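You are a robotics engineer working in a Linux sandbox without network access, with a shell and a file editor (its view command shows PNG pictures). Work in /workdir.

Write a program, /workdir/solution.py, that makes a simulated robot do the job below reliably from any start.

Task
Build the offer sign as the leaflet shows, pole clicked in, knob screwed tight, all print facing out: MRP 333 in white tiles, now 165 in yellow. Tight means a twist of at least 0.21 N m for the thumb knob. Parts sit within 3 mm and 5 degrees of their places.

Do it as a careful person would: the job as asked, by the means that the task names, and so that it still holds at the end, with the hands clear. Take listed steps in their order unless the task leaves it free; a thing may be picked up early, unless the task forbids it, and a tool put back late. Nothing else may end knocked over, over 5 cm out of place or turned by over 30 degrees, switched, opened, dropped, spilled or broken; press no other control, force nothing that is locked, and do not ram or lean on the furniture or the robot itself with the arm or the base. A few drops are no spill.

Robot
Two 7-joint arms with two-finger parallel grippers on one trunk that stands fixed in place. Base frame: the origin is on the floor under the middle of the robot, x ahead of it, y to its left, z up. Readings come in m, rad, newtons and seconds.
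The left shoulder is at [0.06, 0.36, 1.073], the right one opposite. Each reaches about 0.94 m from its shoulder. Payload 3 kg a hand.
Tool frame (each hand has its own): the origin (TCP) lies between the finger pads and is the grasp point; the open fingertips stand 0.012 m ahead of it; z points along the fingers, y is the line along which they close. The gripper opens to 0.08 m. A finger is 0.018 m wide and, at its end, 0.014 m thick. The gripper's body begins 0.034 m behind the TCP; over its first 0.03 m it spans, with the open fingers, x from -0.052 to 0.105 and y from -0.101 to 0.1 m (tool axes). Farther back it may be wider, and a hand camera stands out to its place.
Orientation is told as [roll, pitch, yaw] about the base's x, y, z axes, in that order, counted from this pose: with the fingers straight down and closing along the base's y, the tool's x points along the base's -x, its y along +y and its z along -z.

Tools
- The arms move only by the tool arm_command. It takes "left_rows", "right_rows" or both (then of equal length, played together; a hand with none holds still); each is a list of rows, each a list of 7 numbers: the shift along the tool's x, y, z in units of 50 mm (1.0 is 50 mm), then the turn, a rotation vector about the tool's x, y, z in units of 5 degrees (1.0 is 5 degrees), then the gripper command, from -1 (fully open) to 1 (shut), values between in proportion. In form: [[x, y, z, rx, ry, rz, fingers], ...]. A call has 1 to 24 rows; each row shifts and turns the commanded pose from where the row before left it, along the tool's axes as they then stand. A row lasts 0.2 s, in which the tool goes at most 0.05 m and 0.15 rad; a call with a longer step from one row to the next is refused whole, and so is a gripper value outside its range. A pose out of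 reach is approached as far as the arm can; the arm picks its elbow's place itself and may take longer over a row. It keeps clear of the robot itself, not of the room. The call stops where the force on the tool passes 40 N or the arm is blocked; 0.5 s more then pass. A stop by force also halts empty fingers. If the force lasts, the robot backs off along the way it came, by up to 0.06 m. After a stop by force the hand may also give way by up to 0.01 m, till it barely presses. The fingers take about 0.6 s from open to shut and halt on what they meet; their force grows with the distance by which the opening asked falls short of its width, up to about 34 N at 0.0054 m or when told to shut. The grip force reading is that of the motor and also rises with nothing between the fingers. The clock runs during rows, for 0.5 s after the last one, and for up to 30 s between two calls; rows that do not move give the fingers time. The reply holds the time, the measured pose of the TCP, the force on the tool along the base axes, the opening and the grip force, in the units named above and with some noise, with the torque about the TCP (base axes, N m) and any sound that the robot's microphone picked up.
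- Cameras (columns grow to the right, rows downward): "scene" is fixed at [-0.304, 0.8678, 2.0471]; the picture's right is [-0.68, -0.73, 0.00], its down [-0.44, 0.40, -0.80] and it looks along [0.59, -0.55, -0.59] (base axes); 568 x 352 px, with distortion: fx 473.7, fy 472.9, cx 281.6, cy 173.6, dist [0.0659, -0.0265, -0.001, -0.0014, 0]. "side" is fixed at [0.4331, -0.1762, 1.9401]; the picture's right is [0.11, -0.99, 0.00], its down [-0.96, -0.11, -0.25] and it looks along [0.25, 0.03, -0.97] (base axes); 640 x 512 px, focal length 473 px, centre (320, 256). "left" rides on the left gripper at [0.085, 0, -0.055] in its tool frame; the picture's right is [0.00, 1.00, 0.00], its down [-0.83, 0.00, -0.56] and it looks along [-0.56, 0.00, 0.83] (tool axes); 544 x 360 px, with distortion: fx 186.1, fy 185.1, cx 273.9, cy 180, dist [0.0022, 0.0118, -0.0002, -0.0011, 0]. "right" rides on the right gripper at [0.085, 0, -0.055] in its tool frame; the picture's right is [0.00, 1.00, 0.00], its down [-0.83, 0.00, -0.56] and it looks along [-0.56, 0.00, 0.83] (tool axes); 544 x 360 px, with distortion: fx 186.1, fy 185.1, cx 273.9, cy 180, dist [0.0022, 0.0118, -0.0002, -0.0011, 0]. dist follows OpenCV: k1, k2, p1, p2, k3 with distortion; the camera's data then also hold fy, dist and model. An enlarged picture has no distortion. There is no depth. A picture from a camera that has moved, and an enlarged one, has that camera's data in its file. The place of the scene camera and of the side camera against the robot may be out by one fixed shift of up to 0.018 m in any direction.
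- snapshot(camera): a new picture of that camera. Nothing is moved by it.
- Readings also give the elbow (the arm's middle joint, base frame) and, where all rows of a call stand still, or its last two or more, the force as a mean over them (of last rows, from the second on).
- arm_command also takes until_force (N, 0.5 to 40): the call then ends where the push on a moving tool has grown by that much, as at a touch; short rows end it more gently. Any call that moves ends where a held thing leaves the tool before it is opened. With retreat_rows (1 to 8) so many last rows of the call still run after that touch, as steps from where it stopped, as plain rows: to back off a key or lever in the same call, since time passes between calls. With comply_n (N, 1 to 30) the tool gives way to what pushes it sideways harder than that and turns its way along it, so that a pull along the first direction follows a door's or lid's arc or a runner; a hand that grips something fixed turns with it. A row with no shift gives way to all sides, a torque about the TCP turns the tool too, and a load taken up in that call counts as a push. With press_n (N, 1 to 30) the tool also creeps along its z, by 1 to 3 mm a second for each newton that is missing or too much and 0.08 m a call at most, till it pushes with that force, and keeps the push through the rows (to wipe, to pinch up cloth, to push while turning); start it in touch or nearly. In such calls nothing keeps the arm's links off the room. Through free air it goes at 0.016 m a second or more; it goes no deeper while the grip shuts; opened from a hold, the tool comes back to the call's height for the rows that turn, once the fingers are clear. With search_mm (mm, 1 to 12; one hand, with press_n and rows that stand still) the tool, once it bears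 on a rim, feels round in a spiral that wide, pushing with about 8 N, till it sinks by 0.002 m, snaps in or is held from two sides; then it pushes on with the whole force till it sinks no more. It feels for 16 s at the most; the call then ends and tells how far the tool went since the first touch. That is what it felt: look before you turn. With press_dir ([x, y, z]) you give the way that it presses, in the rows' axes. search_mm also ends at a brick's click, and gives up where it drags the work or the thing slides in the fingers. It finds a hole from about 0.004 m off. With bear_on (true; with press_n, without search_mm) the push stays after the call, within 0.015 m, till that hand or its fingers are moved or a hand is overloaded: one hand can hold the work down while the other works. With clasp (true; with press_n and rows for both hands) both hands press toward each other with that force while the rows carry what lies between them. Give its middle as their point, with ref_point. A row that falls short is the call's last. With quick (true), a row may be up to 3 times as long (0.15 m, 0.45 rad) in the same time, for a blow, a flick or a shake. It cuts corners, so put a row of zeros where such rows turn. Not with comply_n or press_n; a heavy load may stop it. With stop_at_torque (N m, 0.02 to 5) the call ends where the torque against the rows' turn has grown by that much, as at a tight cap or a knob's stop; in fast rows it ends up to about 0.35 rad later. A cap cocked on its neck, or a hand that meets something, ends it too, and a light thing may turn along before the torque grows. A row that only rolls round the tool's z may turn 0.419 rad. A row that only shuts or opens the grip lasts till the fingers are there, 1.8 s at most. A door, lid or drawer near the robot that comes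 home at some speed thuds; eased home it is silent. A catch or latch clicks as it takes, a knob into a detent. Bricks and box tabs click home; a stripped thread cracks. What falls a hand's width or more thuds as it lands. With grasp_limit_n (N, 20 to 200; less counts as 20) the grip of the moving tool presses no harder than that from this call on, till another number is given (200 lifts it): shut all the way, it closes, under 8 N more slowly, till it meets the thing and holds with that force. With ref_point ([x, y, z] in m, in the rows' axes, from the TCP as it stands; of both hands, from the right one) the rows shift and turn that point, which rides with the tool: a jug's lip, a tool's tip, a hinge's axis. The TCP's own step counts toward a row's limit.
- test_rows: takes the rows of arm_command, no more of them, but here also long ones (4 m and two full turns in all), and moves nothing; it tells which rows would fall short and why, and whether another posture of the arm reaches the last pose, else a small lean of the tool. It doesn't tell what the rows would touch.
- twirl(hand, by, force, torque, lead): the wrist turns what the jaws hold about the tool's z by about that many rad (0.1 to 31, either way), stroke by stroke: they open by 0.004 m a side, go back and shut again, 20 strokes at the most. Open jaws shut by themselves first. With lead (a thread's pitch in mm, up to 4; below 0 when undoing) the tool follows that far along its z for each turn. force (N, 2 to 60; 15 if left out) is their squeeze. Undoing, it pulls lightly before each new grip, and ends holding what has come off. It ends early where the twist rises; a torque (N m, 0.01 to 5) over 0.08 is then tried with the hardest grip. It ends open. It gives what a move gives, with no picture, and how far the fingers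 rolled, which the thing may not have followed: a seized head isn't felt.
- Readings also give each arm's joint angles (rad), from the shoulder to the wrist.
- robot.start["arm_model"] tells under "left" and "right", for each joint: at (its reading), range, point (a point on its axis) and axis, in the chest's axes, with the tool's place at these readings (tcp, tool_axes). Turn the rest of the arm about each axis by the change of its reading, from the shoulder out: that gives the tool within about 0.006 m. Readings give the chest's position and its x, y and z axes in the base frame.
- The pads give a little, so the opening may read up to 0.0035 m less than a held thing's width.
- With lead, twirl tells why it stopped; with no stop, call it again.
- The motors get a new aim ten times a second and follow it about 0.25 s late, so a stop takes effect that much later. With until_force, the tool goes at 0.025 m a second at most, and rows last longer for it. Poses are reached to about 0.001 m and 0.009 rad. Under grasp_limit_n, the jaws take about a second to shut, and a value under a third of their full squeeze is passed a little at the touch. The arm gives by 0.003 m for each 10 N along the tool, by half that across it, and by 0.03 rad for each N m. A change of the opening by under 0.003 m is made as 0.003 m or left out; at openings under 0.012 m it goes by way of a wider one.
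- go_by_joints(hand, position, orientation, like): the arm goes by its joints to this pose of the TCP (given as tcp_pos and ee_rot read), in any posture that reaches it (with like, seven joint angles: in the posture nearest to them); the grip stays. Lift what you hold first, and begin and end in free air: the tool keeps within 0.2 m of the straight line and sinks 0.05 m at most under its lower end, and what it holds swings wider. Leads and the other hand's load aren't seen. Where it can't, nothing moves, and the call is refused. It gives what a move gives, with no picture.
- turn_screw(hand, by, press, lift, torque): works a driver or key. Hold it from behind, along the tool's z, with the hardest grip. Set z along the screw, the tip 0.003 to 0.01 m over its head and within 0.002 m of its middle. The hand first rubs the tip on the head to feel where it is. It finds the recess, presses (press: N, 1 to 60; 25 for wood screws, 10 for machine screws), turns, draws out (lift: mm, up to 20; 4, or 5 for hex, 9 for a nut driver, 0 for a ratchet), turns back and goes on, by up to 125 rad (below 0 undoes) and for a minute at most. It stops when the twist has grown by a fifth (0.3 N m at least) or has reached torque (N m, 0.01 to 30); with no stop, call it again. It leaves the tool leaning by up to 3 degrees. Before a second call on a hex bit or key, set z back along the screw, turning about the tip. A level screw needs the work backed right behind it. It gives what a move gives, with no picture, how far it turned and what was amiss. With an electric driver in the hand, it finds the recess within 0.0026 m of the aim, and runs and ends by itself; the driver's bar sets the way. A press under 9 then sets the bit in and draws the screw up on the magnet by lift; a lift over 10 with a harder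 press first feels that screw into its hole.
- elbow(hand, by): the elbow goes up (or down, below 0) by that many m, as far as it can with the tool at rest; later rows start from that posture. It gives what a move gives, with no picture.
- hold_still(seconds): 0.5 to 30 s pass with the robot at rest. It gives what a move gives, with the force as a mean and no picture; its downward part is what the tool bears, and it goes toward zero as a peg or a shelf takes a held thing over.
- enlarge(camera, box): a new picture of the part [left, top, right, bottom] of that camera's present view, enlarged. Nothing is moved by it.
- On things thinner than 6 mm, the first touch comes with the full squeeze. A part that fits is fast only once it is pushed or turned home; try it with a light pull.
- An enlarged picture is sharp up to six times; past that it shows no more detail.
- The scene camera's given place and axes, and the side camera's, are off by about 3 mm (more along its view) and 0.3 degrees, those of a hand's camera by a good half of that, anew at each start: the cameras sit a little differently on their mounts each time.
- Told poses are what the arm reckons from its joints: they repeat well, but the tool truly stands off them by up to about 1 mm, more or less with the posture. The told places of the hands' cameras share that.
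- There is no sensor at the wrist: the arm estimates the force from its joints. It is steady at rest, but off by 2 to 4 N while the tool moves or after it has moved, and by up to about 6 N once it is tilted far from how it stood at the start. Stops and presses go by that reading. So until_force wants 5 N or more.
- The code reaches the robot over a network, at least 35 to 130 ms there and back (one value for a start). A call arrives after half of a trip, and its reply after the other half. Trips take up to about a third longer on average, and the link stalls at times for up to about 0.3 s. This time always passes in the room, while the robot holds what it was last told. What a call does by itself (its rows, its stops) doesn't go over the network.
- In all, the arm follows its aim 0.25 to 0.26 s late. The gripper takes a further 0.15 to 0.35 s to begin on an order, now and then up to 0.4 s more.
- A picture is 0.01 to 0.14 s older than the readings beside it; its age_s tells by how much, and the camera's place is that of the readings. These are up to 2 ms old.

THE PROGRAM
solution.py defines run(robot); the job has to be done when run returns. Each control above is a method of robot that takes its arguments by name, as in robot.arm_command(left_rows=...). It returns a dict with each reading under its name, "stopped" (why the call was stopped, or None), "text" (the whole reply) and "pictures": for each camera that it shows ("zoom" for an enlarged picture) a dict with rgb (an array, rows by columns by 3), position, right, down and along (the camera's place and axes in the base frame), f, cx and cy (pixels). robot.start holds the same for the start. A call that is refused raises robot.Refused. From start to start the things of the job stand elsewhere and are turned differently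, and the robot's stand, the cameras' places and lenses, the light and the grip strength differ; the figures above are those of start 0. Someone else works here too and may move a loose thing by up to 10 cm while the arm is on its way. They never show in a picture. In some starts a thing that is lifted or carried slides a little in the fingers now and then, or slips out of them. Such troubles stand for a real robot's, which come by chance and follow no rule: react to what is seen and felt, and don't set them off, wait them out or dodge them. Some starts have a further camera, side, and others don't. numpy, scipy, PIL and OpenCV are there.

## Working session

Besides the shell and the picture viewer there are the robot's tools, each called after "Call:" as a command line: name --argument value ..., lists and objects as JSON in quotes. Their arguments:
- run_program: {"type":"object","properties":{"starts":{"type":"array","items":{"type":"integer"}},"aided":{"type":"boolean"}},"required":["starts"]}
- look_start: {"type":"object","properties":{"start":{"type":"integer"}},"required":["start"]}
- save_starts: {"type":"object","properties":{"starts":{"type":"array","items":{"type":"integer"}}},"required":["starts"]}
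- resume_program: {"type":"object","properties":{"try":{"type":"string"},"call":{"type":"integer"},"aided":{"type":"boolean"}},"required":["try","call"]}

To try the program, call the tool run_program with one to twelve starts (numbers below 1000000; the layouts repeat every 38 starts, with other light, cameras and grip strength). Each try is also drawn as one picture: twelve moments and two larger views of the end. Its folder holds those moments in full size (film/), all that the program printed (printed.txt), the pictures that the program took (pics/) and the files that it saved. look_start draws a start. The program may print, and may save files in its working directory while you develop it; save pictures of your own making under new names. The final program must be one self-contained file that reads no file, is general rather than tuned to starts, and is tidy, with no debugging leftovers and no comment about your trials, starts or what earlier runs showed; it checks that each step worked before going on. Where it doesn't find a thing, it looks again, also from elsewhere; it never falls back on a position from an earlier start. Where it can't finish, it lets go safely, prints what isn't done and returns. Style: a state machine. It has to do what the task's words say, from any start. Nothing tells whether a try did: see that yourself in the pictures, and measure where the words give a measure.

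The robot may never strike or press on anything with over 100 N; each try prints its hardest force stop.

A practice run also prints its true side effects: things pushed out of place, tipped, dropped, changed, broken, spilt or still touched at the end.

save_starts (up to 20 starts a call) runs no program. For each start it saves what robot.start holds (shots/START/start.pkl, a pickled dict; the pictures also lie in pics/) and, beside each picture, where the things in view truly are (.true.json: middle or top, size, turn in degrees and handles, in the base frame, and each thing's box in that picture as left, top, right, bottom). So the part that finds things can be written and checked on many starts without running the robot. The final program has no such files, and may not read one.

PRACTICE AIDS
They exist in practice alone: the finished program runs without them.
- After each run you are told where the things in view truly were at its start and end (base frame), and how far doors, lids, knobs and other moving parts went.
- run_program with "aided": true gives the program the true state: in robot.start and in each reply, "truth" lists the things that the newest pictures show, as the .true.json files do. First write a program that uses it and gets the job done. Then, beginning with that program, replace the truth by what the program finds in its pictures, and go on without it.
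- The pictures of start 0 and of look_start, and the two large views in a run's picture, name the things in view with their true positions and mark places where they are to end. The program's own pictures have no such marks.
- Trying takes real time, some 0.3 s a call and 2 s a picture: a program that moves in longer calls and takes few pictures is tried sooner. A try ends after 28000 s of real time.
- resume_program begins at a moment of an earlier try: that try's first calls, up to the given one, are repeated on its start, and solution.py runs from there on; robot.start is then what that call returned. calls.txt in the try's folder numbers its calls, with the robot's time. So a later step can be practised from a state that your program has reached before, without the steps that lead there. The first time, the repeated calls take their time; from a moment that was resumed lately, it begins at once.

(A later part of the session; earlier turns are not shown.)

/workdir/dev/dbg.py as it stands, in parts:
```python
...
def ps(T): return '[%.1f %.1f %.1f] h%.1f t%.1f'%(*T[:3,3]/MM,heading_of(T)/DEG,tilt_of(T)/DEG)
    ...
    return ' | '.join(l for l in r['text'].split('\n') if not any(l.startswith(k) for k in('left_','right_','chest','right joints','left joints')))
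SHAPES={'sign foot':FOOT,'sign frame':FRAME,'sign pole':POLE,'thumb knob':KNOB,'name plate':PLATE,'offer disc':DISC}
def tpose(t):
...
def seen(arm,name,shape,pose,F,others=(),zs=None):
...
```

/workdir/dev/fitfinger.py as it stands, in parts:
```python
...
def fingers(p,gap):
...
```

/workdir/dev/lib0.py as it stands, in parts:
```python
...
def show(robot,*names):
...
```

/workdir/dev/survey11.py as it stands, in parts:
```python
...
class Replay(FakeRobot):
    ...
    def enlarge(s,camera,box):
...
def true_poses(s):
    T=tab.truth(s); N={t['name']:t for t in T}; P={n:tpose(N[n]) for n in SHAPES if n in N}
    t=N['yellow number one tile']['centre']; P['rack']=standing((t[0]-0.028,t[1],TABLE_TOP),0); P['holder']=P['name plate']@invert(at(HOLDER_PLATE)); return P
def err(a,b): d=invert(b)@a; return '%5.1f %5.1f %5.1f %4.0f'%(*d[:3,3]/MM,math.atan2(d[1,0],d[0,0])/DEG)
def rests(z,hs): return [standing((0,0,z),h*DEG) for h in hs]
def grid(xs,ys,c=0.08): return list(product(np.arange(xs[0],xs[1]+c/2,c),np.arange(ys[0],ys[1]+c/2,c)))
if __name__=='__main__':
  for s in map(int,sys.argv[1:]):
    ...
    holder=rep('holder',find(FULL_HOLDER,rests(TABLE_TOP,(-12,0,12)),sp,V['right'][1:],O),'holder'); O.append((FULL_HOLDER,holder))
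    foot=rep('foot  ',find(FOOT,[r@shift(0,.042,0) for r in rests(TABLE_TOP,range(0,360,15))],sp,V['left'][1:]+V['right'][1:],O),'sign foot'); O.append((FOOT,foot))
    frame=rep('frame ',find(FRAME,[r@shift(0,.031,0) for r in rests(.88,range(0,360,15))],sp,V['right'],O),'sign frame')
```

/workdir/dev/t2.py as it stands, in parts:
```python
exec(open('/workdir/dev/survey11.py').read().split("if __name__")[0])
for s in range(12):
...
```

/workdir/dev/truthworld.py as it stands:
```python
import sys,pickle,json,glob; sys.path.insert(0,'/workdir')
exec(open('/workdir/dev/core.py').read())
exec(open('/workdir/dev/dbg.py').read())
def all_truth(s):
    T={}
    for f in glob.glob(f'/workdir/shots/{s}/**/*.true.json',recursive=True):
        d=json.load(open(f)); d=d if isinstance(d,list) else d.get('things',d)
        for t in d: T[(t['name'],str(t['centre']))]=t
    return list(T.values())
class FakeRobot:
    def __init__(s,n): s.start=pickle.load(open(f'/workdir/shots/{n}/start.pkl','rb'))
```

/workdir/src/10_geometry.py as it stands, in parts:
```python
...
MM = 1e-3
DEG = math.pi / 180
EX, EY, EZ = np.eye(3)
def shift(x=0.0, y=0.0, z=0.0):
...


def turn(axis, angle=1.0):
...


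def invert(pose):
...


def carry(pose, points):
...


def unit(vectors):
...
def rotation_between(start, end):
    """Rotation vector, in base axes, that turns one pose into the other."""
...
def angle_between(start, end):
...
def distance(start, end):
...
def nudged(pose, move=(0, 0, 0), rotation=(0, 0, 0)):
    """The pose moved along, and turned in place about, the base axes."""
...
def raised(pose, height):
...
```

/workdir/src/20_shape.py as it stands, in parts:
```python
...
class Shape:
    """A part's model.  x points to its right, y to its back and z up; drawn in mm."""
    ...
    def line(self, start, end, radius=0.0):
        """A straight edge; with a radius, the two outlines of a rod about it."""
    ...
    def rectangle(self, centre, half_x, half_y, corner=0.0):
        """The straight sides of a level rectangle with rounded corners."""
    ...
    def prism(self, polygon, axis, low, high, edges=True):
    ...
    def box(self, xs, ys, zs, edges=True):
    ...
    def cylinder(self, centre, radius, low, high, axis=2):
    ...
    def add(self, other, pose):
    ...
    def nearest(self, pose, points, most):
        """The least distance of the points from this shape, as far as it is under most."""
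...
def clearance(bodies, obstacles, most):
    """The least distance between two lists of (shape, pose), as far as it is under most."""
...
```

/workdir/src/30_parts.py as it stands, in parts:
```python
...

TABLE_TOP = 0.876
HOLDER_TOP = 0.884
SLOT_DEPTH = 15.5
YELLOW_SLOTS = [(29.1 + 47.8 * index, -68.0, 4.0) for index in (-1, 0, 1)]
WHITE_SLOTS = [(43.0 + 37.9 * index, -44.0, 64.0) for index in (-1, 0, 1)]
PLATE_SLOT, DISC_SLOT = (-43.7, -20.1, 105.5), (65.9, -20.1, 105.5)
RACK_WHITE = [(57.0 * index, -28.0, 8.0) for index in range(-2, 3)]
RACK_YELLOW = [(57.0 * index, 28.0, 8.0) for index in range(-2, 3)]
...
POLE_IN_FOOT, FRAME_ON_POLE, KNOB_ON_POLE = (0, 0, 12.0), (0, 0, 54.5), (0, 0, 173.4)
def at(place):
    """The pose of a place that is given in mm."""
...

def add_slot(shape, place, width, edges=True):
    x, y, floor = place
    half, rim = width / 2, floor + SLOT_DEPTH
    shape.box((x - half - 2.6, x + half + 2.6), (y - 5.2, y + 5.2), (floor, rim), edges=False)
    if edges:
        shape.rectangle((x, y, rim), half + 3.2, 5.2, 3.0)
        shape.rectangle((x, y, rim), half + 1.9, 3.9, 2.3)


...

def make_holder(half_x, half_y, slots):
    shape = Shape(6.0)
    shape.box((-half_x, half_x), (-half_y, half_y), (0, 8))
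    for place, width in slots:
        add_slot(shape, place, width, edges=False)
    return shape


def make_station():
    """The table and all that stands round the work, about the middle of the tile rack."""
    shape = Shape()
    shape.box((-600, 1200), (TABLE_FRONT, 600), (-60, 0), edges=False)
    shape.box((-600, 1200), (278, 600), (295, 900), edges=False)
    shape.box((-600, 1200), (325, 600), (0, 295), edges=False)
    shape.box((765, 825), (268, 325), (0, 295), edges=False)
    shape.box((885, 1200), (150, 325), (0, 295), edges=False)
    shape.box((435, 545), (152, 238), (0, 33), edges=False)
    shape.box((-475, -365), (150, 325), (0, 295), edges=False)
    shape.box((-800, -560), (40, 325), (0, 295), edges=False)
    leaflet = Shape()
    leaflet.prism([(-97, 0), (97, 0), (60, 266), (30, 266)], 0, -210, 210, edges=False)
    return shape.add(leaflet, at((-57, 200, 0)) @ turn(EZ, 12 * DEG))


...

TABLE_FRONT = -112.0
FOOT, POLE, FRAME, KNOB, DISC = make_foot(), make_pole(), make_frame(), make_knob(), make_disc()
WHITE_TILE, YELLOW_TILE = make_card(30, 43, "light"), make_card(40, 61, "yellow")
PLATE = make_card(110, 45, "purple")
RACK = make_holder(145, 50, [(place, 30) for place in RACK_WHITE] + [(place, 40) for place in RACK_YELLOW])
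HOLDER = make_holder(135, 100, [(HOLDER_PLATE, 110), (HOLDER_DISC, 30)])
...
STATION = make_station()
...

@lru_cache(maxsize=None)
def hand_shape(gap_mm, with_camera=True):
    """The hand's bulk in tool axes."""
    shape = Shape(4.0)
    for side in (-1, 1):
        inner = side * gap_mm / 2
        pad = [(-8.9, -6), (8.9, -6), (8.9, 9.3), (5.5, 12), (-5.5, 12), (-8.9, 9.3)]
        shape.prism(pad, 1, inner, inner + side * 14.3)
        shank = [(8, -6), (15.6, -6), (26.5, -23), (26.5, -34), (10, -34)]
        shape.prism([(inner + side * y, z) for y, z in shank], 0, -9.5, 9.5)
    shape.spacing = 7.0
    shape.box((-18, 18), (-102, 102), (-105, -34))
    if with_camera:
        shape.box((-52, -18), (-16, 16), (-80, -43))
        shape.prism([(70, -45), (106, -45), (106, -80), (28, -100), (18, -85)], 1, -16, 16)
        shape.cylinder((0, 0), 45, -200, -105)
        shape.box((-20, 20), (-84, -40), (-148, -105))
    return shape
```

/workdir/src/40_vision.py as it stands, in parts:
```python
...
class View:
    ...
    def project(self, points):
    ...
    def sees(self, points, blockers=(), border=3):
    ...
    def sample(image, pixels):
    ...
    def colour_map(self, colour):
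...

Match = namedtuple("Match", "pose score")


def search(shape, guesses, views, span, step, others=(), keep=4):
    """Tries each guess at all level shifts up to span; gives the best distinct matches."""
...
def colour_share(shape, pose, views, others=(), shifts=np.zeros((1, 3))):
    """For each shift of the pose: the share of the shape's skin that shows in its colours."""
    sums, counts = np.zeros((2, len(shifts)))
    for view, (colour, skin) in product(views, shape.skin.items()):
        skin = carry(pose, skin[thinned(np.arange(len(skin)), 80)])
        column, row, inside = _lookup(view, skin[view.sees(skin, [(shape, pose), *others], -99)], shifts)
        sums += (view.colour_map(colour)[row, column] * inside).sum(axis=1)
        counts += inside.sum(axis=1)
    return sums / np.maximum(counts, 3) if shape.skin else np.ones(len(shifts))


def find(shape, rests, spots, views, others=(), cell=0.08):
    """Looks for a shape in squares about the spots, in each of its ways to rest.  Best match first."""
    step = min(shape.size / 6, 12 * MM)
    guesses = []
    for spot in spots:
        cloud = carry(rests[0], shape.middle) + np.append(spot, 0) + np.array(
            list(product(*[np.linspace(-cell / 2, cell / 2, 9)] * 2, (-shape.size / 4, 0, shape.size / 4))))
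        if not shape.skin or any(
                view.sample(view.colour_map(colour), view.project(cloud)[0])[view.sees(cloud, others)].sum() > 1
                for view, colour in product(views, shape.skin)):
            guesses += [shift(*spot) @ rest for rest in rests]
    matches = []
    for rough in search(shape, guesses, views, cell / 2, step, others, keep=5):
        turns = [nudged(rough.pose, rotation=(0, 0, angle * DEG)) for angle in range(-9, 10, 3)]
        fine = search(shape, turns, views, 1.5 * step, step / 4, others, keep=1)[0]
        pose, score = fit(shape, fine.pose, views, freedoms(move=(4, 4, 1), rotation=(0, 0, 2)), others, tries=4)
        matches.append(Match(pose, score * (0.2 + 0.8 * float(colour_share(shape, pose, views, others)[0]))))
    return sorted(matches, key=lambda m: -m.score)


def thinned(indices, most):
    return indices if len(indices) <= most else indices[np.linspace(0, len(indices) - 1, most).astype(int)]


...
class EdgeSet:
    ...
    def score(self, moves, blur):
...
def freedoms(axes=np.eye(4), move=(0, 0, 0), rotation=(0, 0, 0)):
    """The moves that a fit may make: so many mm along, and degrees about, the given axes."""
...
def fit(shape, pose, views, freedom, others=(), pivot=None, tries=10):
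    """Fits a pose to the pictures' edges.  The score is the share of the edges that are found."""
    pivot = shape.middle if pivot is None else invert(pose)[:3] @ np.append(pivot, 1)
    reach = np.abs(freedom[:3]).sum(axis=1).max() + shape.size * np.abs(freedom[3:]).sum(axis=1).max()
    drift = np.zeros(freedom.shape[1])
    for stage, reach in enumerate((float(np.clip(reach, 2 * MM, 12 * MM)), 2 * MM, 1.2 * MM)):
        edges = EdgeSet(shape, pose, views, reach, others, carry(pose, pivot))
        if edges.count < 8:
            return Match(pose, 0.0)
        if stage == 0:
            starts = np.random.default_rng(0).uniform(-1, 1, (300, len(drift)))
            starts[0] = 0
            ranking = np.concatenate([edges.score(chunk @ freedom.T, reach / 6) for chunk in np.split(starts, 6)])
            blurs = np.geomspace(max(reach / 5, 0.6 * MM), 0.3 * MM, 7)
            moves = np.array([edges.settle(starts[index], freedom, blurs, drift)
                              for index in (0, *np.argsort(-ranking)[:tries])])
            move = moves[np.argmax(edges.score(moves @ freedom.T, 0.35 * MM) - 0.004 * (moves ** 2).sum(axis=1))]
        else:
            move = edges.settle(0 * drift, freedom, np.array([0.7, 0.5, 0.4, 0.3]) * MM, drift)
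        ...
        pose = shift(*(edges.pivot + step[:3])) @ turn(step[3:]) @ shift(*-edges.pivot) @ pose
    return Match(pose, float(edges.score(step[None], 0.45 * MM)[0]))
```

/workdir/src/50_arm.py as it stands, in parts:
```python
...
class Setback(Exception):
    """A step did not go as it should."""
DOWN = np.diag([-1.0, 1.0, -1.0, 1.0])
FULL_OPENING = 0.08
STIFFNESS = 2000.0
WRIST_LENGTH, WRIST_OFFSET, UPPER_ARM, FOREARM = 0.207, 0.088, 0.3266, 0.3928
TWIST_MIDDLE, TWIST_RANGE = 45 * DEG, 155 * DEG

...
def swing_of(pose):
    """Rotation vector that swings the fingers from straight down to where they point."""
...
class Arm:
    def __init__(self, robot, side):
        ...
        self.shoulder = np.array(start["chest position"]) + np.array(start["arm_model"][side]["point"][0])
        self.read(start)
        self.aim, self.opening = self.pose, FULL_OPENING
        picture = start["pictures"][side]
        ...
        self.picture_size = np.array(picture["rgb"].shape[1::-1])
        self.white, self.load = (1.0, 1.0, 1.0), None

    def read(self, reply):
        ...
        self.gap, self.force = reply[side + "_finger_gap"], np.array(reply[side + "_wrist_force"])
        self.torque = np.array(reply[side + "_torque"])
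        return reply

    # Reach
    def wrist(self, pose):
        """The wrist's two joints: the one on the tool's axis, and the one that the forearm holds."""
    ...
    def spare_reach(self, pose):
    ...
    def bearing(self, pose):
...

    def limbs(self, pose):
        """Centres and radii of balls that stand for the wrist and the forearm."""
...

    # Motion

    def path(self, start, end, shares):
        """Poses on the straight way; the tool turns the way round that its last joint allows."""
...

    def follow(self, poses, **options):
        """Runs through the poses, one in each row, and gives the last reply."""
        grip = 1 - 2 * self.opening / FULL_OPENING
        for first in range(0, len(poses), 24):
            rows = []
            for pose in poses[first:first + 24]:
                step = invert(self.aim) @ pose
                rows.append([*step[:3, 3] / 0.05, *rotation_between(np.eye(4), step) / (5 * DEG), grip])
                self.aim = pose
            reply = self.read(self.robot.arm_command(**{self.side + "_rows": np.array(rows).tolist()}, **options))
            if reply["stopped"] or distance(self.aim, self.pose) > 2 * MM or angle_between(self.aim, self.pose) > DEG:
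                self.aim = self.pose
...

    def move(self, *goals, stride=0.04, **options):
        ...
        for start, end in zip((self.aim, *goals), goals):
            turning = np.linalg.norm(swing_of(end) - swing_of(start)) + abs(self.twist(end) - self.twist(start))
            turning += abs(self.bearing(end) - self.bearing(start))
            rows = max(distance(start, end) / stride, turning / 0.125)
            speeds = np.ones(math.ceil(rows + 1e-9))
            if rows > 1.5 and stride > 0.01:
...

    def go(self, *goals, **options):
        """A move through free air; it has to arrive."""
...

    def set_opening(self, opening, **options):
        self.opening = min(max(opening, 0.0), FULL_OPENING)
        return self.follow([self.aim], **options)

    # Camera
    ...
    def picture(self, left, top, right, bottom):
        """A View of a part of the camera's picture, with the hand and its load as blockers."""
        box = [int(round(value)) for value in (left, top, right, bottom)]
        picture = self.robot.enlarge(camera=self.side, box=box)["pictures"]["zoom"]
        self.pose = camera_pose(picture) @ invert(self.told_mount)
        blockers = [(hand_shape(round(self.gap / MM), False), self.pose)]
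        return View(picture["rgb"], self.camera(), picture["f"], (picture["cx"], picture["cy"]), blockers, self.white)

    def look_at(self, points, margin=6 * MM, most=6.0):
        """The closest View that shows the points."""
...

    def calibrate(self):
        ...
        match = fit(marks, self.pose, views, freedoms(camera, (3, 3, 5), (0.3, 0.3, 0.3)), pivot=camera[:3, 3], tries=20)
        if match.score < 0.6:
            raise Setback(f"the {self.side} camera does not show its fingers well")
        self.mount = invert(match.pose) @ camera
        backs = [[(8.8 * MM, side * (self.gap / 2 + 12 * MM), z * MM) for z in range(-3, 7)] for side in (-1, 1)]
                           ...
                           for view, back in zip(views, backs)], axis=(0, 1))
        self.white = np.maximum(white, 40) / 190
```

```bash
cd /workdir && python3 - <<'EOF'
s=open('src/30_parts.py').read()
old=s[s.index("@lru_cache(maxsize=None)\ndef hand_shape"):]
new='''@lru_cache(maxsize=None)
def finger_shape(gap_mm):
    shape = Shape(4.0)
    for side in (-1, 1):
        inner = side * gap_mm / 2
        pad = [(-8.9, -6), (8.9, -6), (8.9, 9.3), (5.5, 12), (-5.5, 12), (-8.9, 9.3)]
        shape.prism(pad, 1, inner, inner + side * 14.3)
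        shank = [(8, -6), (15.6, -6), (26.5, -23), (26.5, -34), (10, -34)]
        shape.prism([(inner + side * y, z) for y, z in shank], 0, -9.5, 9.5)
    shape.box((-18, 18), (-102, 102), (-105, -34), edges=False)
    return shape


def make_hand():
    """The gripper's body with its camera and wrist, in tool axes, and 4 mm of air round it."""
    shape = Shape(9.0)
    shape.box((-22, 22), (-106, 106), (-109, -30))
    shape.box((-56, -18), (-20, 20), (-84, -39))
    shape.prism([(67, -41), (110, -41), (110, -83), (28, -104), (18, -81)], 1, -20, 20)
    shape.cylinder((0, 0), 49, -200, -101)
    shape.box((-24, 24), (-88, -40), (-152, -105))
    return shape


HAND = make_hand()
'''
s=s.replace(old,new)
s=s.replace('''def make_holder(half_x, half_y, slots):
    shape = Shape(6.0)
    shape.box((-half_x, half_x), (-half_y, half_y), (0, 8))
    for place, width in slots:
        add_slot(shape, place, width, edges=False)
''','''def make_holder(half_x, half_y, slots):
    shape = Shape(6.0)
    shape.box((-half_x, half_x), (-half_y, half_y), (0, 8))
    for place, width in slots:
        add_slot(shape, place, width)
''')
s=s.replace('''def add_slot(shape, place, width, edges=True):''','''def add_slot(shape, place, width):''')
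s=s.replace('''    if edges:
        shape.rectangle((x, y, rim), half + 3.2, 5.2, 3.0)
        shape.rectangle((x, y, rim), half + 1.9, 3.9, 2.3)
''','''    shape.rectangle((x, y, rim), half + 3.2, 5.2, 3.0)
    shape.rectangle((x, y, rim), half + 1.9, 3.9, 2.3)
''')
s=s.replace("TABLE_TOP = 0.876\nHOLDER_TOP = 0.884\n","TABLE_TOP, HOLDER_TOP = 0.876, 0.884\nTABLE_FRONT = -112.0\n").replace("TABLE_FRONT = -112.0\nFOOT,","FOOT,")
open('src/30_parts.py','w').write(s)

s=open('src/40_vision.py').read()
old=s[s.index("def find(shape"):s.index("def thinned(")]
new='''def find(shape, rests, spots, views, others=(), levels=(TABLE_TOP,)):
    """Looks for a shape round the spots, in each of its ways to rest and on each level."""
    step = min(shape.size / 6, 12 * MM)
    cube = np.array(list(product(*[np.linspace(-CELL / 2, CELL / 2, 9)] * 2, (-shape.size / 4, 0, shape.size / 4))))
    guesses = []
    for spot in spots:
        place = shift(*spot, np.mean(levels))
        cloud = carry(place @ rests[0], shape.middle) + cube
        if not shape.skin or any(
                view.sample(view.colour_map(colour), view.project(cloud)[0])[view.sees(cloud, others)].sum() > 1
                for view, colour in product(views, shape.skin)):
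            guesses += [place @ rest for rest in rests]
    best = Match(None, 0.0)
    for rough in search(shape, guesses, views, CELL / 2, step, others, keep=4):
        turns = [nudged(rough.pose, (0, 0, level - np.mean(levels)), (0, 0, angle * DEG))
                 for level in levels for angle in (range(-9, 10, 3) if len(rests) > 1 else (0,))]
        for fine in search(shape, turns, views, 2 * step, step / 4, others, keep=2):
            match = fit(shape, fine.pose, views, freedoms(move=(4, 4, 0), rotation=(0, 0, 2)), others, tries=4)
            best = max(best, match, key=lambda m: m.score)
    return best


'''
s=s.replace(old,new)
s=s.replace('''Match = namedtuple("Match", "pose score")
''','''Match = namedtuple("Match", "pose score")
CELL = 0.08
''')
s=s.replace('''    return Match(pose, float(edges.score(step[None], 0.45 * MM)[0]))''','''    colour = colour_share(shape, pose, views, others)[0]
    return Match(pose, float(edges.score(step[None], 0.45 * MM)[0] * (0.5 + 0.5 * colour)))''')
s=s.replace('"""Fits a pose to the pictures\' edges.  The score is the share of the edges that are found."""','"""Fits a pose to the pictures\' edges.  The score tells how well the edges and colours show."""')
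s=s.replace('''    return sums / np.maximum(counts, 3) if shape.skin else np.ones(len(shifts))''','''    return (sums + 1) / (counts + 1)''')
open('src/40_vision.py','w').write(s)

s=open('src/50_arm.py').read()
s=s.replace("blockers = [(hand_shape(round(self.gap / MM), False), self.pose)]","blockers = [(finger_shape(round(self.gap / MM)), self.pose)]")
s=s.replace('"""A View of a part of the camera\'s picture, with the hand and its load as blockers."""','"""An enlarged View of a part of the camera\'s picture."""')
old=s[s.index("    def limbs(self, pose):"):s.index("    # Motion")]
new='''    def within_reach(self, pose, spare=0.02):
        """The pose, drawn level toward the shoulder as far as need be."""
        inward = unit((self.shoulder - pose[:3, 3]) * (1, 1, 0))
        for _ in range(6):
            pose = nudged(pose, inward * max(spare - self.spare_reach(pose), 0))
        return pose

    def forearm(self, pose):
        """Points on the middle line of the wrist and the forearm."""
        roll, bend = self.wrist(pose)
        span = min(float(np.linalg.norm(bend - self.shoulder)), UPPER_ARM + FOREARM - 1e-4)
        out = unit(bend - self.shoulder)
        along = (UPPER_ARM ** 2 - FOREARM ** 2 + span ** 2) / (2 * span)
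        elbow = self.shoulder + out * along + unit(EZ - out * out[2]) * math.sqrt(max(UPPER_ARM ** 2 - along ** 2, 0))
        return np.array([roll, *(bend + (elbow - bend) * share for share in (0, 0.2, 0.4, 0.6))])

'''
s=s.replace(old,new)
s=s.replace('''        self.torque = np.array(reply[side + "_torque"])
        return reply
''','''        self.heard += [line for line in reply.get("text", "").splitlines() if line.startswith("heard")]
        return reply

    def call(self, control, **arguments):
        try:
            return getattr(self.robot, control)(**arguments)
        except self.robot.Refused as refusal:
            raise Setback(f"{control} was refused: {refusal}") from None
''')
s=s.replace('''        self.read(start)
''','''        self.heard = []
        self.read(start)
''')
s=s.replace('''        self.white, self.load = (1.0, 1.0, 1.0), None
''','''        self.white = (1.0, 1.0, 1.0)
        self.rest = shift(0.38, self.handedness * 0.5, 1.16) @ DOWN
''')
s=s.replace('''        for first in range(0, len(poses), 24):
            rows = []
            for pose in poses[first:first + 24]:
                step = invert(self.aim) @ pose
                rows.append([*step[:3, 3] / 0.05, *rotation_between(np.eye(4), step) / (5 * DEG), grip])
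                self.aim = pose
            reply = self.read(self.robot.arm_command(**{self.side + "_rows": np.array(rows).tolist()}, **options))
''','''        for first in range(0, len(poses), 24):
            batch = poses[first:first + 24]
            steps = [invert(start) @ end for start, end in zip([self.aim, *batch], batch)]
            rows = [[*step[:3, 3] / 0.05, *rotation_between(np.eye(4), step) / (5 * DEG), grip] for step in steps]
            reply = self.read(self.call("arm_command", **{self.side + "_rows": np.array(rows).tolist()}, **options))
            self.aim = batch[-1]
''')
s=s.replace("self.robot.enlarge(camera=self.side, box=box)","self.call(\"enlarge\", camera=self.side, box=box)")
s=s.replace('''    def set_opening(self, opening, **options):
        self.opening = min(max(opening, 0.0), FULL_OPENING)
        return self.follow([self.aim], **options)
''','''    def set_opening(self, opening):
        if opening != self.opening:
            self.opening = opening
            self.follow([self.aim])

    def twirl(self, angle, squeeze, torque):
        """Screws in what is between the fingers and ends open.  Gives whether the torque was reached."""
        reply = self.read(self.call("twirl", hand=self.side, by=angle, force=squeeze, torque=torque, lead=THREAD_PITCH))
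        self.aim, self.opening = self.pose, self.gap
        return "rose to the torque" in (reply["stopped"] or "")
''')
s=s.replace('''    def look_at(self, points''','''    def viewpoint(self, target, span, slant, yaw):
        """The pose from which the camera, slanted from the upright, has the target so far ahead."""
        pose = turn(EZ, yaw) @ turn(EY, SIGHT - slant) @ DOWN
        return nudged(pose, target - carry(pose, self.mount[:3, 3] + span * np.array([-math.sin(SIGHT), 0, math.cos(SIGHT)])))

    def look_at(self, points''')
s=s.replace("STIFFNESS = 2000.0\n","STIFFNESS = 2000.0\nSIGHT = 20 * DEG\n")
s=s.replace('''        if match.score < 0.6:
            raise Setback(f"the {self.side} camera does not show its fingers well")
''','''        if match.score < 0.6:
            return False
''').replace('''        self.white = np.maximum(white, 40) / 190
''','''        self.white = np.maximum(white, 40) / 190
        return True
''')
open('src/50_arm.py','w').write(s)
s=open('src/30_parts.py').read()
s=s.replace("SLOT_DEPTH = 15.5\n","SLOT_DEPTH, THREAD_PITCH = 15.5, 1.0\n")
open('src/30_parts.py','w').write(s)
EOF
cat > src/60_world.py <<'EOF'


# ---------------------------------------------------------------------------
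# The world as it is believed to be, and free ways through it.
# ---------------------------------------------------------------------------

SAFE_GAP, FOREARM_RADIUS = 14 * MM, 0.066


class Thing:
    """Something that stands on its own, sits in a base, or is held by an arm."""

    def __init__(self, name, shape):
        self.name, self.shape = name, shape
        self.base = self.offset = self.digit = None

    @property
    def pose(self):
        return self.offset if self.base is None else self.base.pose @ self.offset

    @property
    def body(self):
        return self.shape, self.pose

    @property
    def corners(self):
        return carry(self.pose, self.shape.corners)

    @property
    def middle(self):
        return carry(self.pose, self.shape.middle)

    def put(self, pose, base=None):
        self.base, self.offset = base, pose if base is None else invert(base.pose) @ pose


class World:
    def __init__(self):
        self.station, self.rack = Thing("station", STATION), Thing("tile rack", RACK)
        self.holder, self.foot = Thing("parts holder", HOLDER), Thing("foot", FOOT)
        self.pole, self.frame, self.knob = Thing("pole", POLE), Thing("frame", FRAME), Thing("knob", KNOB)
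        self.plate, self.disc = Thing("name plate", PLATE), Thing("disc", DISC)
        self.tiles = [Thing("white tile", WHITE_TILE) for _ in RACK_WHITE]
        self.tiles += [Thing("yellow tile", YELLOW_TILE) for _ in RACK_YELLOW]
        self.things = [self.station, self.rack, self.holder, self.foot, self.pole, self.frame, self.knob,
                       self.plate, self.disc, *self.tiles]

    def bodies(self, *but):
        return [thing.body for thing in self.things if thing.offset is not None and thing not in but]

    def load_of(self, arm):
        return next((thing for thing in self.things if thing.base is arm), None)

    def room(self, arm, pose, opening, *but):
        """The least clearance of the arm and its load at a pose, up to the safe gap."""
        load = self.load_of(arm)
        obstacles = self.bodies(load, *but)
        own = [(finger_shape(round(opening / MM)), pose), (HAND, pose)]
        own += [(load.shape, pose @ load.offset)] if load and load not in but else []
        forearm = arm.forearm(pose)
        least = min([shape.nearest(place, forearm, SAFE_GAP + FOREARM_RADIUS) - FOREARM_RADIUS
                     for shape, place in obstacles], default=SAFE_GAP)
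        return clearance(own, obstacles, least)

    def route(self, arm, goal):
        """The poses by which the arm gets to the goal without touching anything."""
        start, opening = arm.aim, max(arm.opening, arm.gap)
        ends = [(pose, self.room(arm, pose, opening) - 2 * MM) for pose in (start, goal)]

        def free(pose):
            need = min(SAFE_GAP - 2 * MM, *(room + 0.2 * distance(pose, end) for end, room in ends))
            return self.room(arm, pose, opening) >= need

        for vias in detours(arm, start, goal):
            poses = []
            for first, second in zip([start, *vias], [*vias, goal]):
                count = math.ceil((distance(first, second) + 0.13 * arm.turning(first, second)) / 0.016 + 1e-9)
                poses += arm.path(first, second, (np.arange(count) + 1) / count)
            least_spare = min(0.006, arm.spare_reach(start), arm.spare_reach(goal)) - MM
            if all(arm.spare_reach(pose) > least_spare for pose in poses) and all(
                    free(pose) for first in (2, 0, 1, 3) for pose in poses[first::4]):
                return [*vias, goal]
        raise Setback(f"the {arm.side} arm has no free way")


def detours(arm, start, goal):
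    """Ways from start to goal, the plainest first."""
    yield []
    top = max(start[2, 3], goal[2, 3])
    for back, rise in product((0.0, 0.07, 0.15), (0.0, 0.04, 0.08, 0.13, 0.19)):
        ends = [arm.within_reach(nudged(pose, (-back, 0, top + rise - pose[2, 3]))) for pose in (start, goal)]
        yield [via for via, end in zip(ends, (start, goal)) if distance(via, end) > 4 * MM]
        if rise and distance(*ends) + 0.13 * arm.turning(*ends) > 0.15:
            halfway = arm.path(*ends, [0.5])[0]
            yield [ends[0], arm.within_reach(nudged(halfway, (-0.12, 0, 0.03))), ends[1]]
    chance = np.random.default_rng(0)
    for _ in range(60):
        yield [arm.within_reach(nudged(pose, chance.uniform((-0.16, -0.1, 0), (0.02, 0.1, 0.2)))) for pose in (start, goal)]
EOF
cat > src/65_grips.py <<'EOF'


# ---------------------------------------------------------------------------
# Grips, and the choice of an arm and a grip for moving a part.
# ---------------------------------------------------------------------------

# pose: the tool in the part's axes.  short: how far above its seat the part has to be let go.
Grip = namedtuple("Grip", "pose width opening short cost")


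def grip(point, spin, lean, width, opening, short=0.0, cost=0.0):
    """With spin 0 the fingers close along the part's x, and the camera and the lean are to its front."""
    pose = at(point) @ turn(EZ, spin * DEG) @ turn(EX, lean * DEG) @ turn(EZ, math.pi / 2) @ DOWN
    return Grip(pose, width * MM, opening * MM, short * MM, cost + abs(lean) / 100)


def edge_grips(width, height, opening):
    """A tile in a row is held by the upper ends of its sides, so that the fingers clear its neighbours."""
    grips = []
    for lean in (28, 21, 35, 42, 49):
        sine, cosine = math.sin(lean * DEG), math.cos(lean * DEG)
        tip = max(5.5 * sine + 12 * cosine, 8.9 * sine + 9.3 * cosine)
        point = (0, 2.5 - 12 * sine, height - 8 + tip)
        grips.append(grip(point, 0, lean, width - 1, opening, 9.0, (abs(lean - 28) - lean) / 100))
    return grips


def face_grips(point, back=0.0, cost=0.0):
    """A card is pinched by its faces, with the TCP drawn back from the point along the fingers."""
    grips = [grip(point, spin, lean, 3.5, 16, cost=cost + abs(point[0]) / 100)
             for spin in (90, 270) for lean in range(-45, 46, 9)]
    return [each._replace(pose=each.pose @ at((0, 0, -back))) for each in grips]


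GRIPS = {
    FOOT: [grip((0, 0, 40), spin, lean, 25.5, 50) for spin in (0, 90, 270) for lean in range(-30, 31, 10)],
    POLE: [grip((0, 0, 158), spin, lean, 16, 40, cost=0.05 * bool(spin))
           for spin in (0, 90, 180, 270) for lean in range(-40, 41, 10)],
    FRAME: [grip((0, 0, 110), 180, lean, 23.7, 46) for lean in (-17, -9, 0, 10, 20)]
           + [grip((0, 0, 110), 0, lean, 23.7, 46, cost=0.6) for lean in (17, 9, 0, -10, -20)],
    KNOB: [grip((0, 0, 18), spin, lean, 27.2, 48, 7.0) for spin in range(0, 360, 30) for lean in range(-40, 41, 10)],
    YELLOW_TILE: edge_grips(40, 61, 43.2) + face_grips((0, 0, 58), cost=0.5),
    WHITE_TILE: edge_grips(30, 43, 38) + face_grips((0, 0, 42), cost=0.5),
    PLATE: face_grips((0, 0, 42)) + face_grips((25, 0, 42)) + face_grips((-25, 0, 42)),
    DISC: face_grips((0, 0, 55), back=16),
}
Plan = namedtuple("Plan", "cost arm grip goal")


def strain(arm, poses):
    """How near the arm comes to its limits in these poses; infinite if it cannot take one."""
    spare, twist = min(map(arm.spare_reach, poses)), max(abs(arm.twist(pose)) for pose in poses)
    if spare < LEAST_SPARE or twist > TWIST_RANGE:
        return math.inf
    return 12 * max(0.04 - spare, 0) + max(twist - TWIST_RANGE + 0.3, 0)


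def options(arms, grips, start, goals, entry):
    """The plans within reach for taking a part from its start to one of the goals, the easiest first."""
    plans = []
    for arm, each in product(arms, grips):
        taking = strain(arm, [raised(start, rise) @ each.pose for rise in (0, 0.03)])
        for goal in goals if taking < math.inf else ():
            leaving = strain(arm, [raised(goal, rise) @ each.pose for rise in (0, entry + 0.012)])
            if leaving < math.inf:
                plans.append(Plan(each.cost + taking + leaving + 0.05 * angle_between(start, goal), arm, each, goal))
    return sorted(plans, key=lambda plan: plan.cost)


def choose_plan(world, arms, part, start, goals, entry):
    """The easiest plan for which the hand has room at both ends, or None."""
    for plan in options(arms, GRIPS[part.shape], start, goals, entry):
        each = plan.grip
        ends = [(start, each.opening), (raised(plan.goal, each.short), each.width + RELEASE)]
        if all(world.room(plan.arm, raised(pose, rise) @ each.pose, opening, part) > 0.4 * MM
               for rise in (0, 0.012, 0.025) for pose, opening in ends):
            return plan
    return None


LEAST_SPARE, RELEASE = 8 * MM, 8 * MM
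EOF
python3 - <<'EOF'
s=open('/workdir/src/50_arm.py').read()
s=s.replace('''            turning = np.linalg.norm(swing_of(end) - swing_of(start)) + abs(self.twist(end) - self.twist(start))
            turning += abs(self.bearing(end) - self.bearing(start))
            rows = max(distance(start, end) / stride, turning / 0.125)
''','''            rows = max(distance(start, end) / stride, self.turning(start, end) / 0.125)
''')
s=s.replace('''    def path(self, start, end, shares):''','''    def turning(self, start, end):
        """A bound on the angle that the tool turns through on its way."""
        yaws = [self.twist(pose) + self.bearing(pose) for pose in (start, end)]
        swing = float(np.linalg.norm(swing_of(end) - swing_of(start)))
        return swing + abs(yaws[1] - yaws[0]) + 0.3 * abs(self.bearing(end) - self.bearing(start))

    def path(self, start, end, shares):''')
open('/workdir/src/50_arm.py','w').write(s)
EOF
cat > dev/plan38.py <<'EOF'
exec(open('/workdir/dev/survey11.py').read().split("if __name__")[0])
def world_of(s):
    P=true_poses(s); w=World(); w.station.put(P['rack']); w.rack.put(P['rack']); w.holder.put(P['holder']@shift(0,0,.0005))
    for n,t in (('sign foot',w.foot),('sign pole',w.pole),('sign frame',w.frame),('thumb knob',w.knob),('name plate',w.plate),('offer disc',w.disc)):
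        if n in P: t.put(P[n])
    for t,pl,d in zip(w.tiles,RACK_WHITE+RACK_YELLOW,'3832357186'): t.put(P['rack']@at(pl),w.rack); t.digit=d
    return w
def desc(p):
    if p is None: return '  --NONE-- '
    z=p.grip.pose[:3,2]; return '%s%3.0f/%.1f%s'%(p.arm.side[0].upper(),math.degrees(math.acos(-z[2])),p.cost,'e' if p.grip.short>.008 else ' ')
if __name__=='__main__':
  for s in map(int,sys.argv[1:]):
    t0=time.time(); w=world_of(s); r=FakeRobot(s); arms=[Arm(r,'left'),Arm(r,'right')]
    d=0
    while max(a.spare_reach(shift(w.foot.pose[0,3]-d,w.foot.pose[1,3],1.087)@DOWN) for a in arms)<0.014: d+=.002
    out=['%2d d%2.0f'%(s,d/MM)]
    if d:
        g=nudged(w.foot.pose,(-d,0,0)); out.append(desc(choose_plan(w,arms,w.foot,w.foot.pose,[g],0))); w.foot.put(g); out.append('c%.0f'%(clearance([w.foot.body],w.bodies(w.foot,w.station),.05)/MM))
    else: out.append(' '*13)
    T=w.tiles
    for part,base,place,entry in [(w.pole,w.foot,POLE_IN_FOOT,36),(w.frame,w.pole,FRAME_ON_POLE,57.2),(w.knob,w.pole,KNOB_ON_POLE,7.6)]+[(T[i],w.frame,pl,15.5) for i,pl in zip((7,9,5,0,2,4),YELLOW_SLOTS+WHITE_SLOTS)]+[(w.plate,w.frame,PLATE_SLOT,15.5),(w.disc,w.frame,DISC_SLOT,15.5)]:
        g=base.pose@at(place); goals=[g@turn(EZ,k*30*DEG) for k in range(12)] if part is w.knob else [g]
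        if part.offset is None: out.append('?'); continue
        p=choose_plan(w,arms,part,part.pose,goals,entry*MM)
        if p is None and part in T:
            for pl in (RACK_YELLOW[2:3] if part.shape is YELLOW_TILE else RACK_WHITE[0:3:2]):
                m=w.rack.pose@at(pl); a=choose_plan(w,arms,part,part.pose,[m],.0155); b=choose_plan(w,arms,part,m,goals,.0155)
                if a and b: p=b; out.append('>'); break
        out.append(desc(p)); part.put(g,base)
    print(' '.join(out),'%.0fs'%(time.time()-t0),flush=True)
EOF
(python3 dev/plan38.py $(seq 0 18) > v/a.txt 2>&1 &  python3 dev/plan38.py $(seq 19 37) > v/b.txt 2>&1; wait); cat v/a.txt v/b.txt
```

```text
 0 d50 R 20/0.2  c24 R 20/0.2  R 17/0.2    --NONE--  L 28/0.0e > L 28/0.0e L 28/0.0e L 28/0.0e L 35/0.1e R 28/0.0e   --NONE--  R  0/0.0  2s
 1 d52 R 10/0.2  c29 R 10/0.1  R  9/0.2  R 20/0.5  L 28/0.0e > L 28/0.0e L 28/0.0e L 28/0.0e L 28/0.0e L 28/0.0e L 18/0.6  R  0/0.1  1s
 2 d54 L 20/0.2  c21 R 20/0.2  R 17/0.4  R 20/0.2  L 28/0.0e > L 28/0.0e L 28/0.0e L 28/0.0e L 28/0.0e > L 28/0.0e   --NONE--  R 36/0.7  1s
 3 d84 R 20/0.3  c22 R 20/0.2  R 17/0.2  R 10/0.1  L 28/0.0e > L 28/0.0e L 28/0.0e L 28/0.0e L 28/0.0e > L 28/0.0e   --NONE--  R  0/0.1  1s
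 4 d44 L 10/0.1  c44 R 20/0.2  R 17/0.3  R 20/0.5  L 28/0.0e > L 28/0.0e L 28/0.0e L 28/0.0e L 28/0.0e L 28/0.0e   --NONE--  R 18/0.2  1s
 5 d52 R 10/0.2  c50 R 10/0.1  R  9/0.3  R 40/0.7  L 28/0.0e > L 28/0.0e L 28/0.0e L 28/0.0e L 28/0.0e L 28/0.0e   --NONE--  R  0/0.0  3s
 6 d 0               R 40/0.4    --NONE--    --NONE--  L 28/0.0e L 28/0.0e L 28/0.0e L 28/0.0e L 28/0.0e L 28/0.0e L  9/0.2  R 18/0.2  0s
 7 d 0               R 10/0.2  R 17/0.2  R 10/0.2  L 28/0.0e L 42/0.1e L 28/0.0e L 28/0.0e L 28/0.0e L 28/0.0e L  0/0.0  R 18/0.2  1s
 8 d 0               R 10/0.1  R  9/0.1  R 10/0.1  L 28/0.0e L 28/0.0e L 28/0.0e L 28/0.0e L 28/0.0e L 28/0.0e L  9/0.1  R  0/0.0  1s
 9 d38 R 10/0.1  c29 R 10/0.1  R  9/0.1  R 10/0.1  L 28/0.0e L 35/0.1e L 49/0.3e L 35/0.1e R 28/0.0e R 28/0.0e R 27/0.4  R  0/0.2  1s
10 d 0               R 20/0.2  R 17/0.4  L  0/0.0  L 28/0.0e L 42/0.1e L 28/0.0e L 28/0.0e L 28/0.0e L 28/0.0e L  0/0.0  R  9/0.1  1s
11 d 0               R 10/0.1    --NONE--  R 10/0.1  L 28/0.0e L 35/0.1e L 28/0.0e L 28/0.0e R 28/0.0e R 28/0.0e   --NONE--  R  0/0.0  1s
12 d82 L 20/0.3  c21 R 20/0.2  R 17/0.3  R 20/0.2  L 28/0.0e > L 28/0.0e L 28/0.0e L 28/0.0e L 28/0.0e > L 28/0.0e   --NONE--  R 18/0.2  1s
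13 d60 R 20/0.2  c17 R 20/0.2  R 17/0.2  R 10/0.1  L 28/0.0e > L 28/0.0e L 28/0.0e L 28/0.0e L 28/0.0e L 28/0.0e   --NONE--  R  0/0.0  1s
14 d 0               R 20/0.2  R 17/0.4  R 20/0.2  L 28/0.0e > L 28/0.0e L 28/0.0e L 28/0.0e L 28/0.0e L 28/0.0e L  0/0.0  L 18/0.2  1s
15 d 0               R 10/0.1  R 17/0.2  R 10/0.1  L 28/0.0e > L 28/0.0e L 28/0.0e L 28/0.0e L 28/0.0e L 28/0.0e L  0/0.0  R 18/0.2  1s
16 d30 R 10/0.1  c22 R 20/0.2  R  9/0.1    --NONE--  L 28/0.0e > L 28/0.0e L 49/0.2e L 35/0.1e R 35/0.1e R 28/0.0e R 36/0.8  R  0/0.2  1s
17 d10 L  0/0.0  c20 R 20/0.2  R 17/0.4  R 20/0.2  L 28/0.0e L 28/0.0e L 28/0.0e L 28/0.0e L 28/0.0e L 28/0.0e L  0/0.0  L 27/0.3  1s
18 d 0               R 20/0.2  L 10/0.8  R 20/0.2  L 28/0.0e L 28/0.0e L 28/0.0e L 28/0.0e L 28/0.0e L 28/0.0e L  0/0.0  R  9/0.1  1s
19 d68 L 20/0.2  c25 R 20/0.2  R 17/0.3  R 40/0.7  L 28/0.0e > L 28/0.0e L 28/0.0e L 28/0.0e L 28/0.0e > L 28/0.0e   --NONE--  R 18/0.2  1s
20 d60 R 20/0.2  c40 R 20/0.2  R  9/0.4    --NONE--  L 28/0.0e > L 28/0.0e L 28/0.0e L 28/0.0e L 28/0.0e L 28/0.0e   --NONE--  R  0/0.0  1s
21 d 0               R  0/0.0  R  0/0.0  R 10/0.1  L 28/0.0e L 28/0.0e L 28/0.0e L 28/0.0e L 28/0.0e L 28/0.0e L  9/0.1  R  0/0.0  1s
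22 d14 L  0/0.1  c16 R 20/0.2  R 17/0.2  R 20/0.2  L 28/0.0e L 28/0.0e L 28/0.0e L 28/0.0e L 28/0.0e L 28/0.0e L  0/0.0  R  9/0.1  1s
23 d80 R 20/0.2  c28 R 20/0.2  R 17/0.2  R 10/0.1  L 28/0.0e > L 28/0.0e L 28/0.0e L 28/0.0e L 28/0.0e > L 28/0.0e   --NONE--  R  0/0.1  1s
24 d 0               R  0/0.0  R  0/0.0  R 20/0.2  L 28/0.0e L 28/0.0e L 28/0.0e L 28/0.0e L 28/0.0e L 28/0.0e L  9/0.1  R  0/0.0  1s
25 d30 L 10/0.1  c20 R 10/0.1  R 17/0.2  R 10/0.1  L 28/0.0e > L 28/0.0e L 28/0.0e L 28/0.0e L 28/0.0e L 28/0.0e   --NONE--  R  0/0.1  1s
26 d42 R 10/0.1  c19 R 10/0.1  R  9/0.1  R 10/0.1  L 28/0.0e L 42/0.1e L 28/0.0e L 28/0.0e L 28/0.0e R 28/0.0e L 27/0.6  R  9/0.1  1s
27 d 0               R  0/0.0  R  0/0.0  R 20/0.2  L 28/0.0e L 28/0.0e L 28/0.0e L 28/0.0e L 28/0.0e L 28/0.0e R  9/0.1  R  0/0.0  1s
28 d68 L 20/0.2  c26 R 20/0.2  R 17/0.2  R 10/0.1  L 28/0.0e > L 28/0.0e L 28/0.0e L 28/0.0e L 28/0.0e > L 28/0.0e   --NONE--  R  0/0.1  1s
29 d40 R 10/0.1  c28 R 20/0.2  R 17/0.2  R 10/0.1  L 28/0.0e > L 28/0.0e L 28/0.0e L 28/0.0e L 28/0.0e L 42/0.1e   --NONE--  R  0/0.1  1s
30 d 0               R 20/0.2  R 17/0.2  R 20/0.2  L 28/0.0e > L 28/0.0e L 28/0.0e L 28/0.0e L 28/0.0e L 28/0.0e L  0/0.0  L 18/0.2  1s
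31 d16 L 10/0.1  c48 R 20/0.2  R 17/0.4  R 20/0.2  L 28/0.0e > L 28/0.0e L 28/0.0e L 28/0.0e L 28/0.0e L 28/0.0e L 18/0.2  R 36/0.4  1s
32 d50 L 10/0.2  c35 R 20/0.2  R 17/0.4  R 20/0.2  L 28/0.0e > L 28/0.0e L 28/0.0e L 28/0.0e L 28/0.0e > L 28/0.0e   --NONE--  R 18/0.2  1s
33 d88 L 30/0.3  c18 R 30/0.3    --NONE--  R 30/0.3  L 28/0.0e > L 28/0.0e L 28/0.0e L 28/0.0e L 28/0.0e L 42/0.1e   --NONE--  R 27/0.3  1s
34 d 0               R  0/0.0  R  0/0.2  L  0/0.0  L 28/0.0e L 28/0.0e L 28/0.0e L 28/0.0e L 28/0.0e L 28/0.0e L  0/0.0  R  0/0.0  1s
35 d42 R 10/0.1  c35 R 10/0.1  R  9/0.1  R 10/0.1  L 28/0.0e L 42/0.1e L 49/0.2e L 35/0.1e R 28/0.0e R 28/0.0e R 27/0.4  R  0/0.2  1s
36 d 0               R  0/0.0  R  0/0.0  R  0/0.0  L 28/0.0e L 28/0.0e L 28/0.0e L 28/0.0e L 28/0.0e L 28/0.0e L  9/0.1  R  0/0.0  1s
37 d 0               R  0/0.0  R  0/0.0  R  0/0.0  L 28/0.0e > L 28/0.0e L 28/0.0e L 28/0.0e L 28/0.0e L 28/0.0e L  9/0.1  R  0/0.0  1s
```

```bash
cd /workdir && cat > dev/why.py <<'EOF'
exec(open('/workdir/dev/plan38.py').read().split("if __name__")[0])
def blockers(w,arm,pose,op,part):
    o=[]
    for t in w.things:
        if t is part or t.offset is None: continue
        for n,S in (('f',finger_shape(round(op/MM))),('h',HAND)):
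            c=clearance([(S,pose)],[t.body],.01)
            if c<.0004: o.append('%s:%s%.0f'%(t.name,n,c/MM))
        c=t.shape.nearest(t.pose,arm.forearm(pose),.1)-FOREARM_RADIUS
        if c<.0004: o.append('%s:arm%.0f'%(t.name,c/MM))
    return ','.join(o)
def why(s,d,name,n=8):
    w=world_of(s); r=FakeRobot(s); arms=[Arm(r,'left'),Arm(r,'right')]; w.foot.put(nudged(w.foot.pose,(-d*MM,0,0)))
    for part,base,place,entry in [(w.pole,w.foot,POLE_IN_FOOT,36),(w.frame,w.pole,FRAME_ON_POLE,57.2),(w.knob,w.pole,KNOB_ON_POLE,7.6),(w.plate,w.frame,PLATE_SLOT,15.5)]:
        g=base.pose@at(place); goals=[g@turn(EZ,k*30*DEG) for k in range(12)] if part is w.knob else [g]
        if part.name==name:
            print(s,name,ps(part.pose),'->',ps(g)); seen=set()
            for p in options(arms,GRIPS[part.shape],part.pose,goals,entry*MM):
                if id(p.grip) in seen: continue
                seen.add(id(p.grip)); T=part.pose@p.grip.pose
                print('  ',desc(p),'cam',T[:3,0].round(1),'z',T[:3,2].round(1),'| take',blockers(w,p.arm,T,p.grip.opening,part),'| leave',blockers(w,p.arm,raised(p.goal,p.grip.short)@p.grip.pose,p.grip.width+RELEASE,part))
                if len(seen)>=n: break
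            return
        part.put(g,base)
if __name__=='__main__':
    why(0,50,'knob'); why(16,30,'knob',5); why(20,60,'knob',5); why(11,0,'frame'); why(33,88,'frame'); why(25,30,'name plate'); why(3,84,'name plate')
EOF
python3 dev/why.py
```

```text
Traceback (most recent call last):
  File "/workdir/dev/why.py", line 1, in <module>
    exec(open('/workdir/dev/plan38.py').read().split("if __name__")[0])
    ~~~~^^^^^^^^^^^^^^^^^^^^^^^^^^^^^^^^^^^^^^^^^^^^^^^^^^^^^^^^^^^^^^^
  File "<string>", line 1
    exec(open('/workdir/dev/survey11.py').read().split("
                                                       ^
SyntaxError: unterminated string literal (detected at line 1)
```

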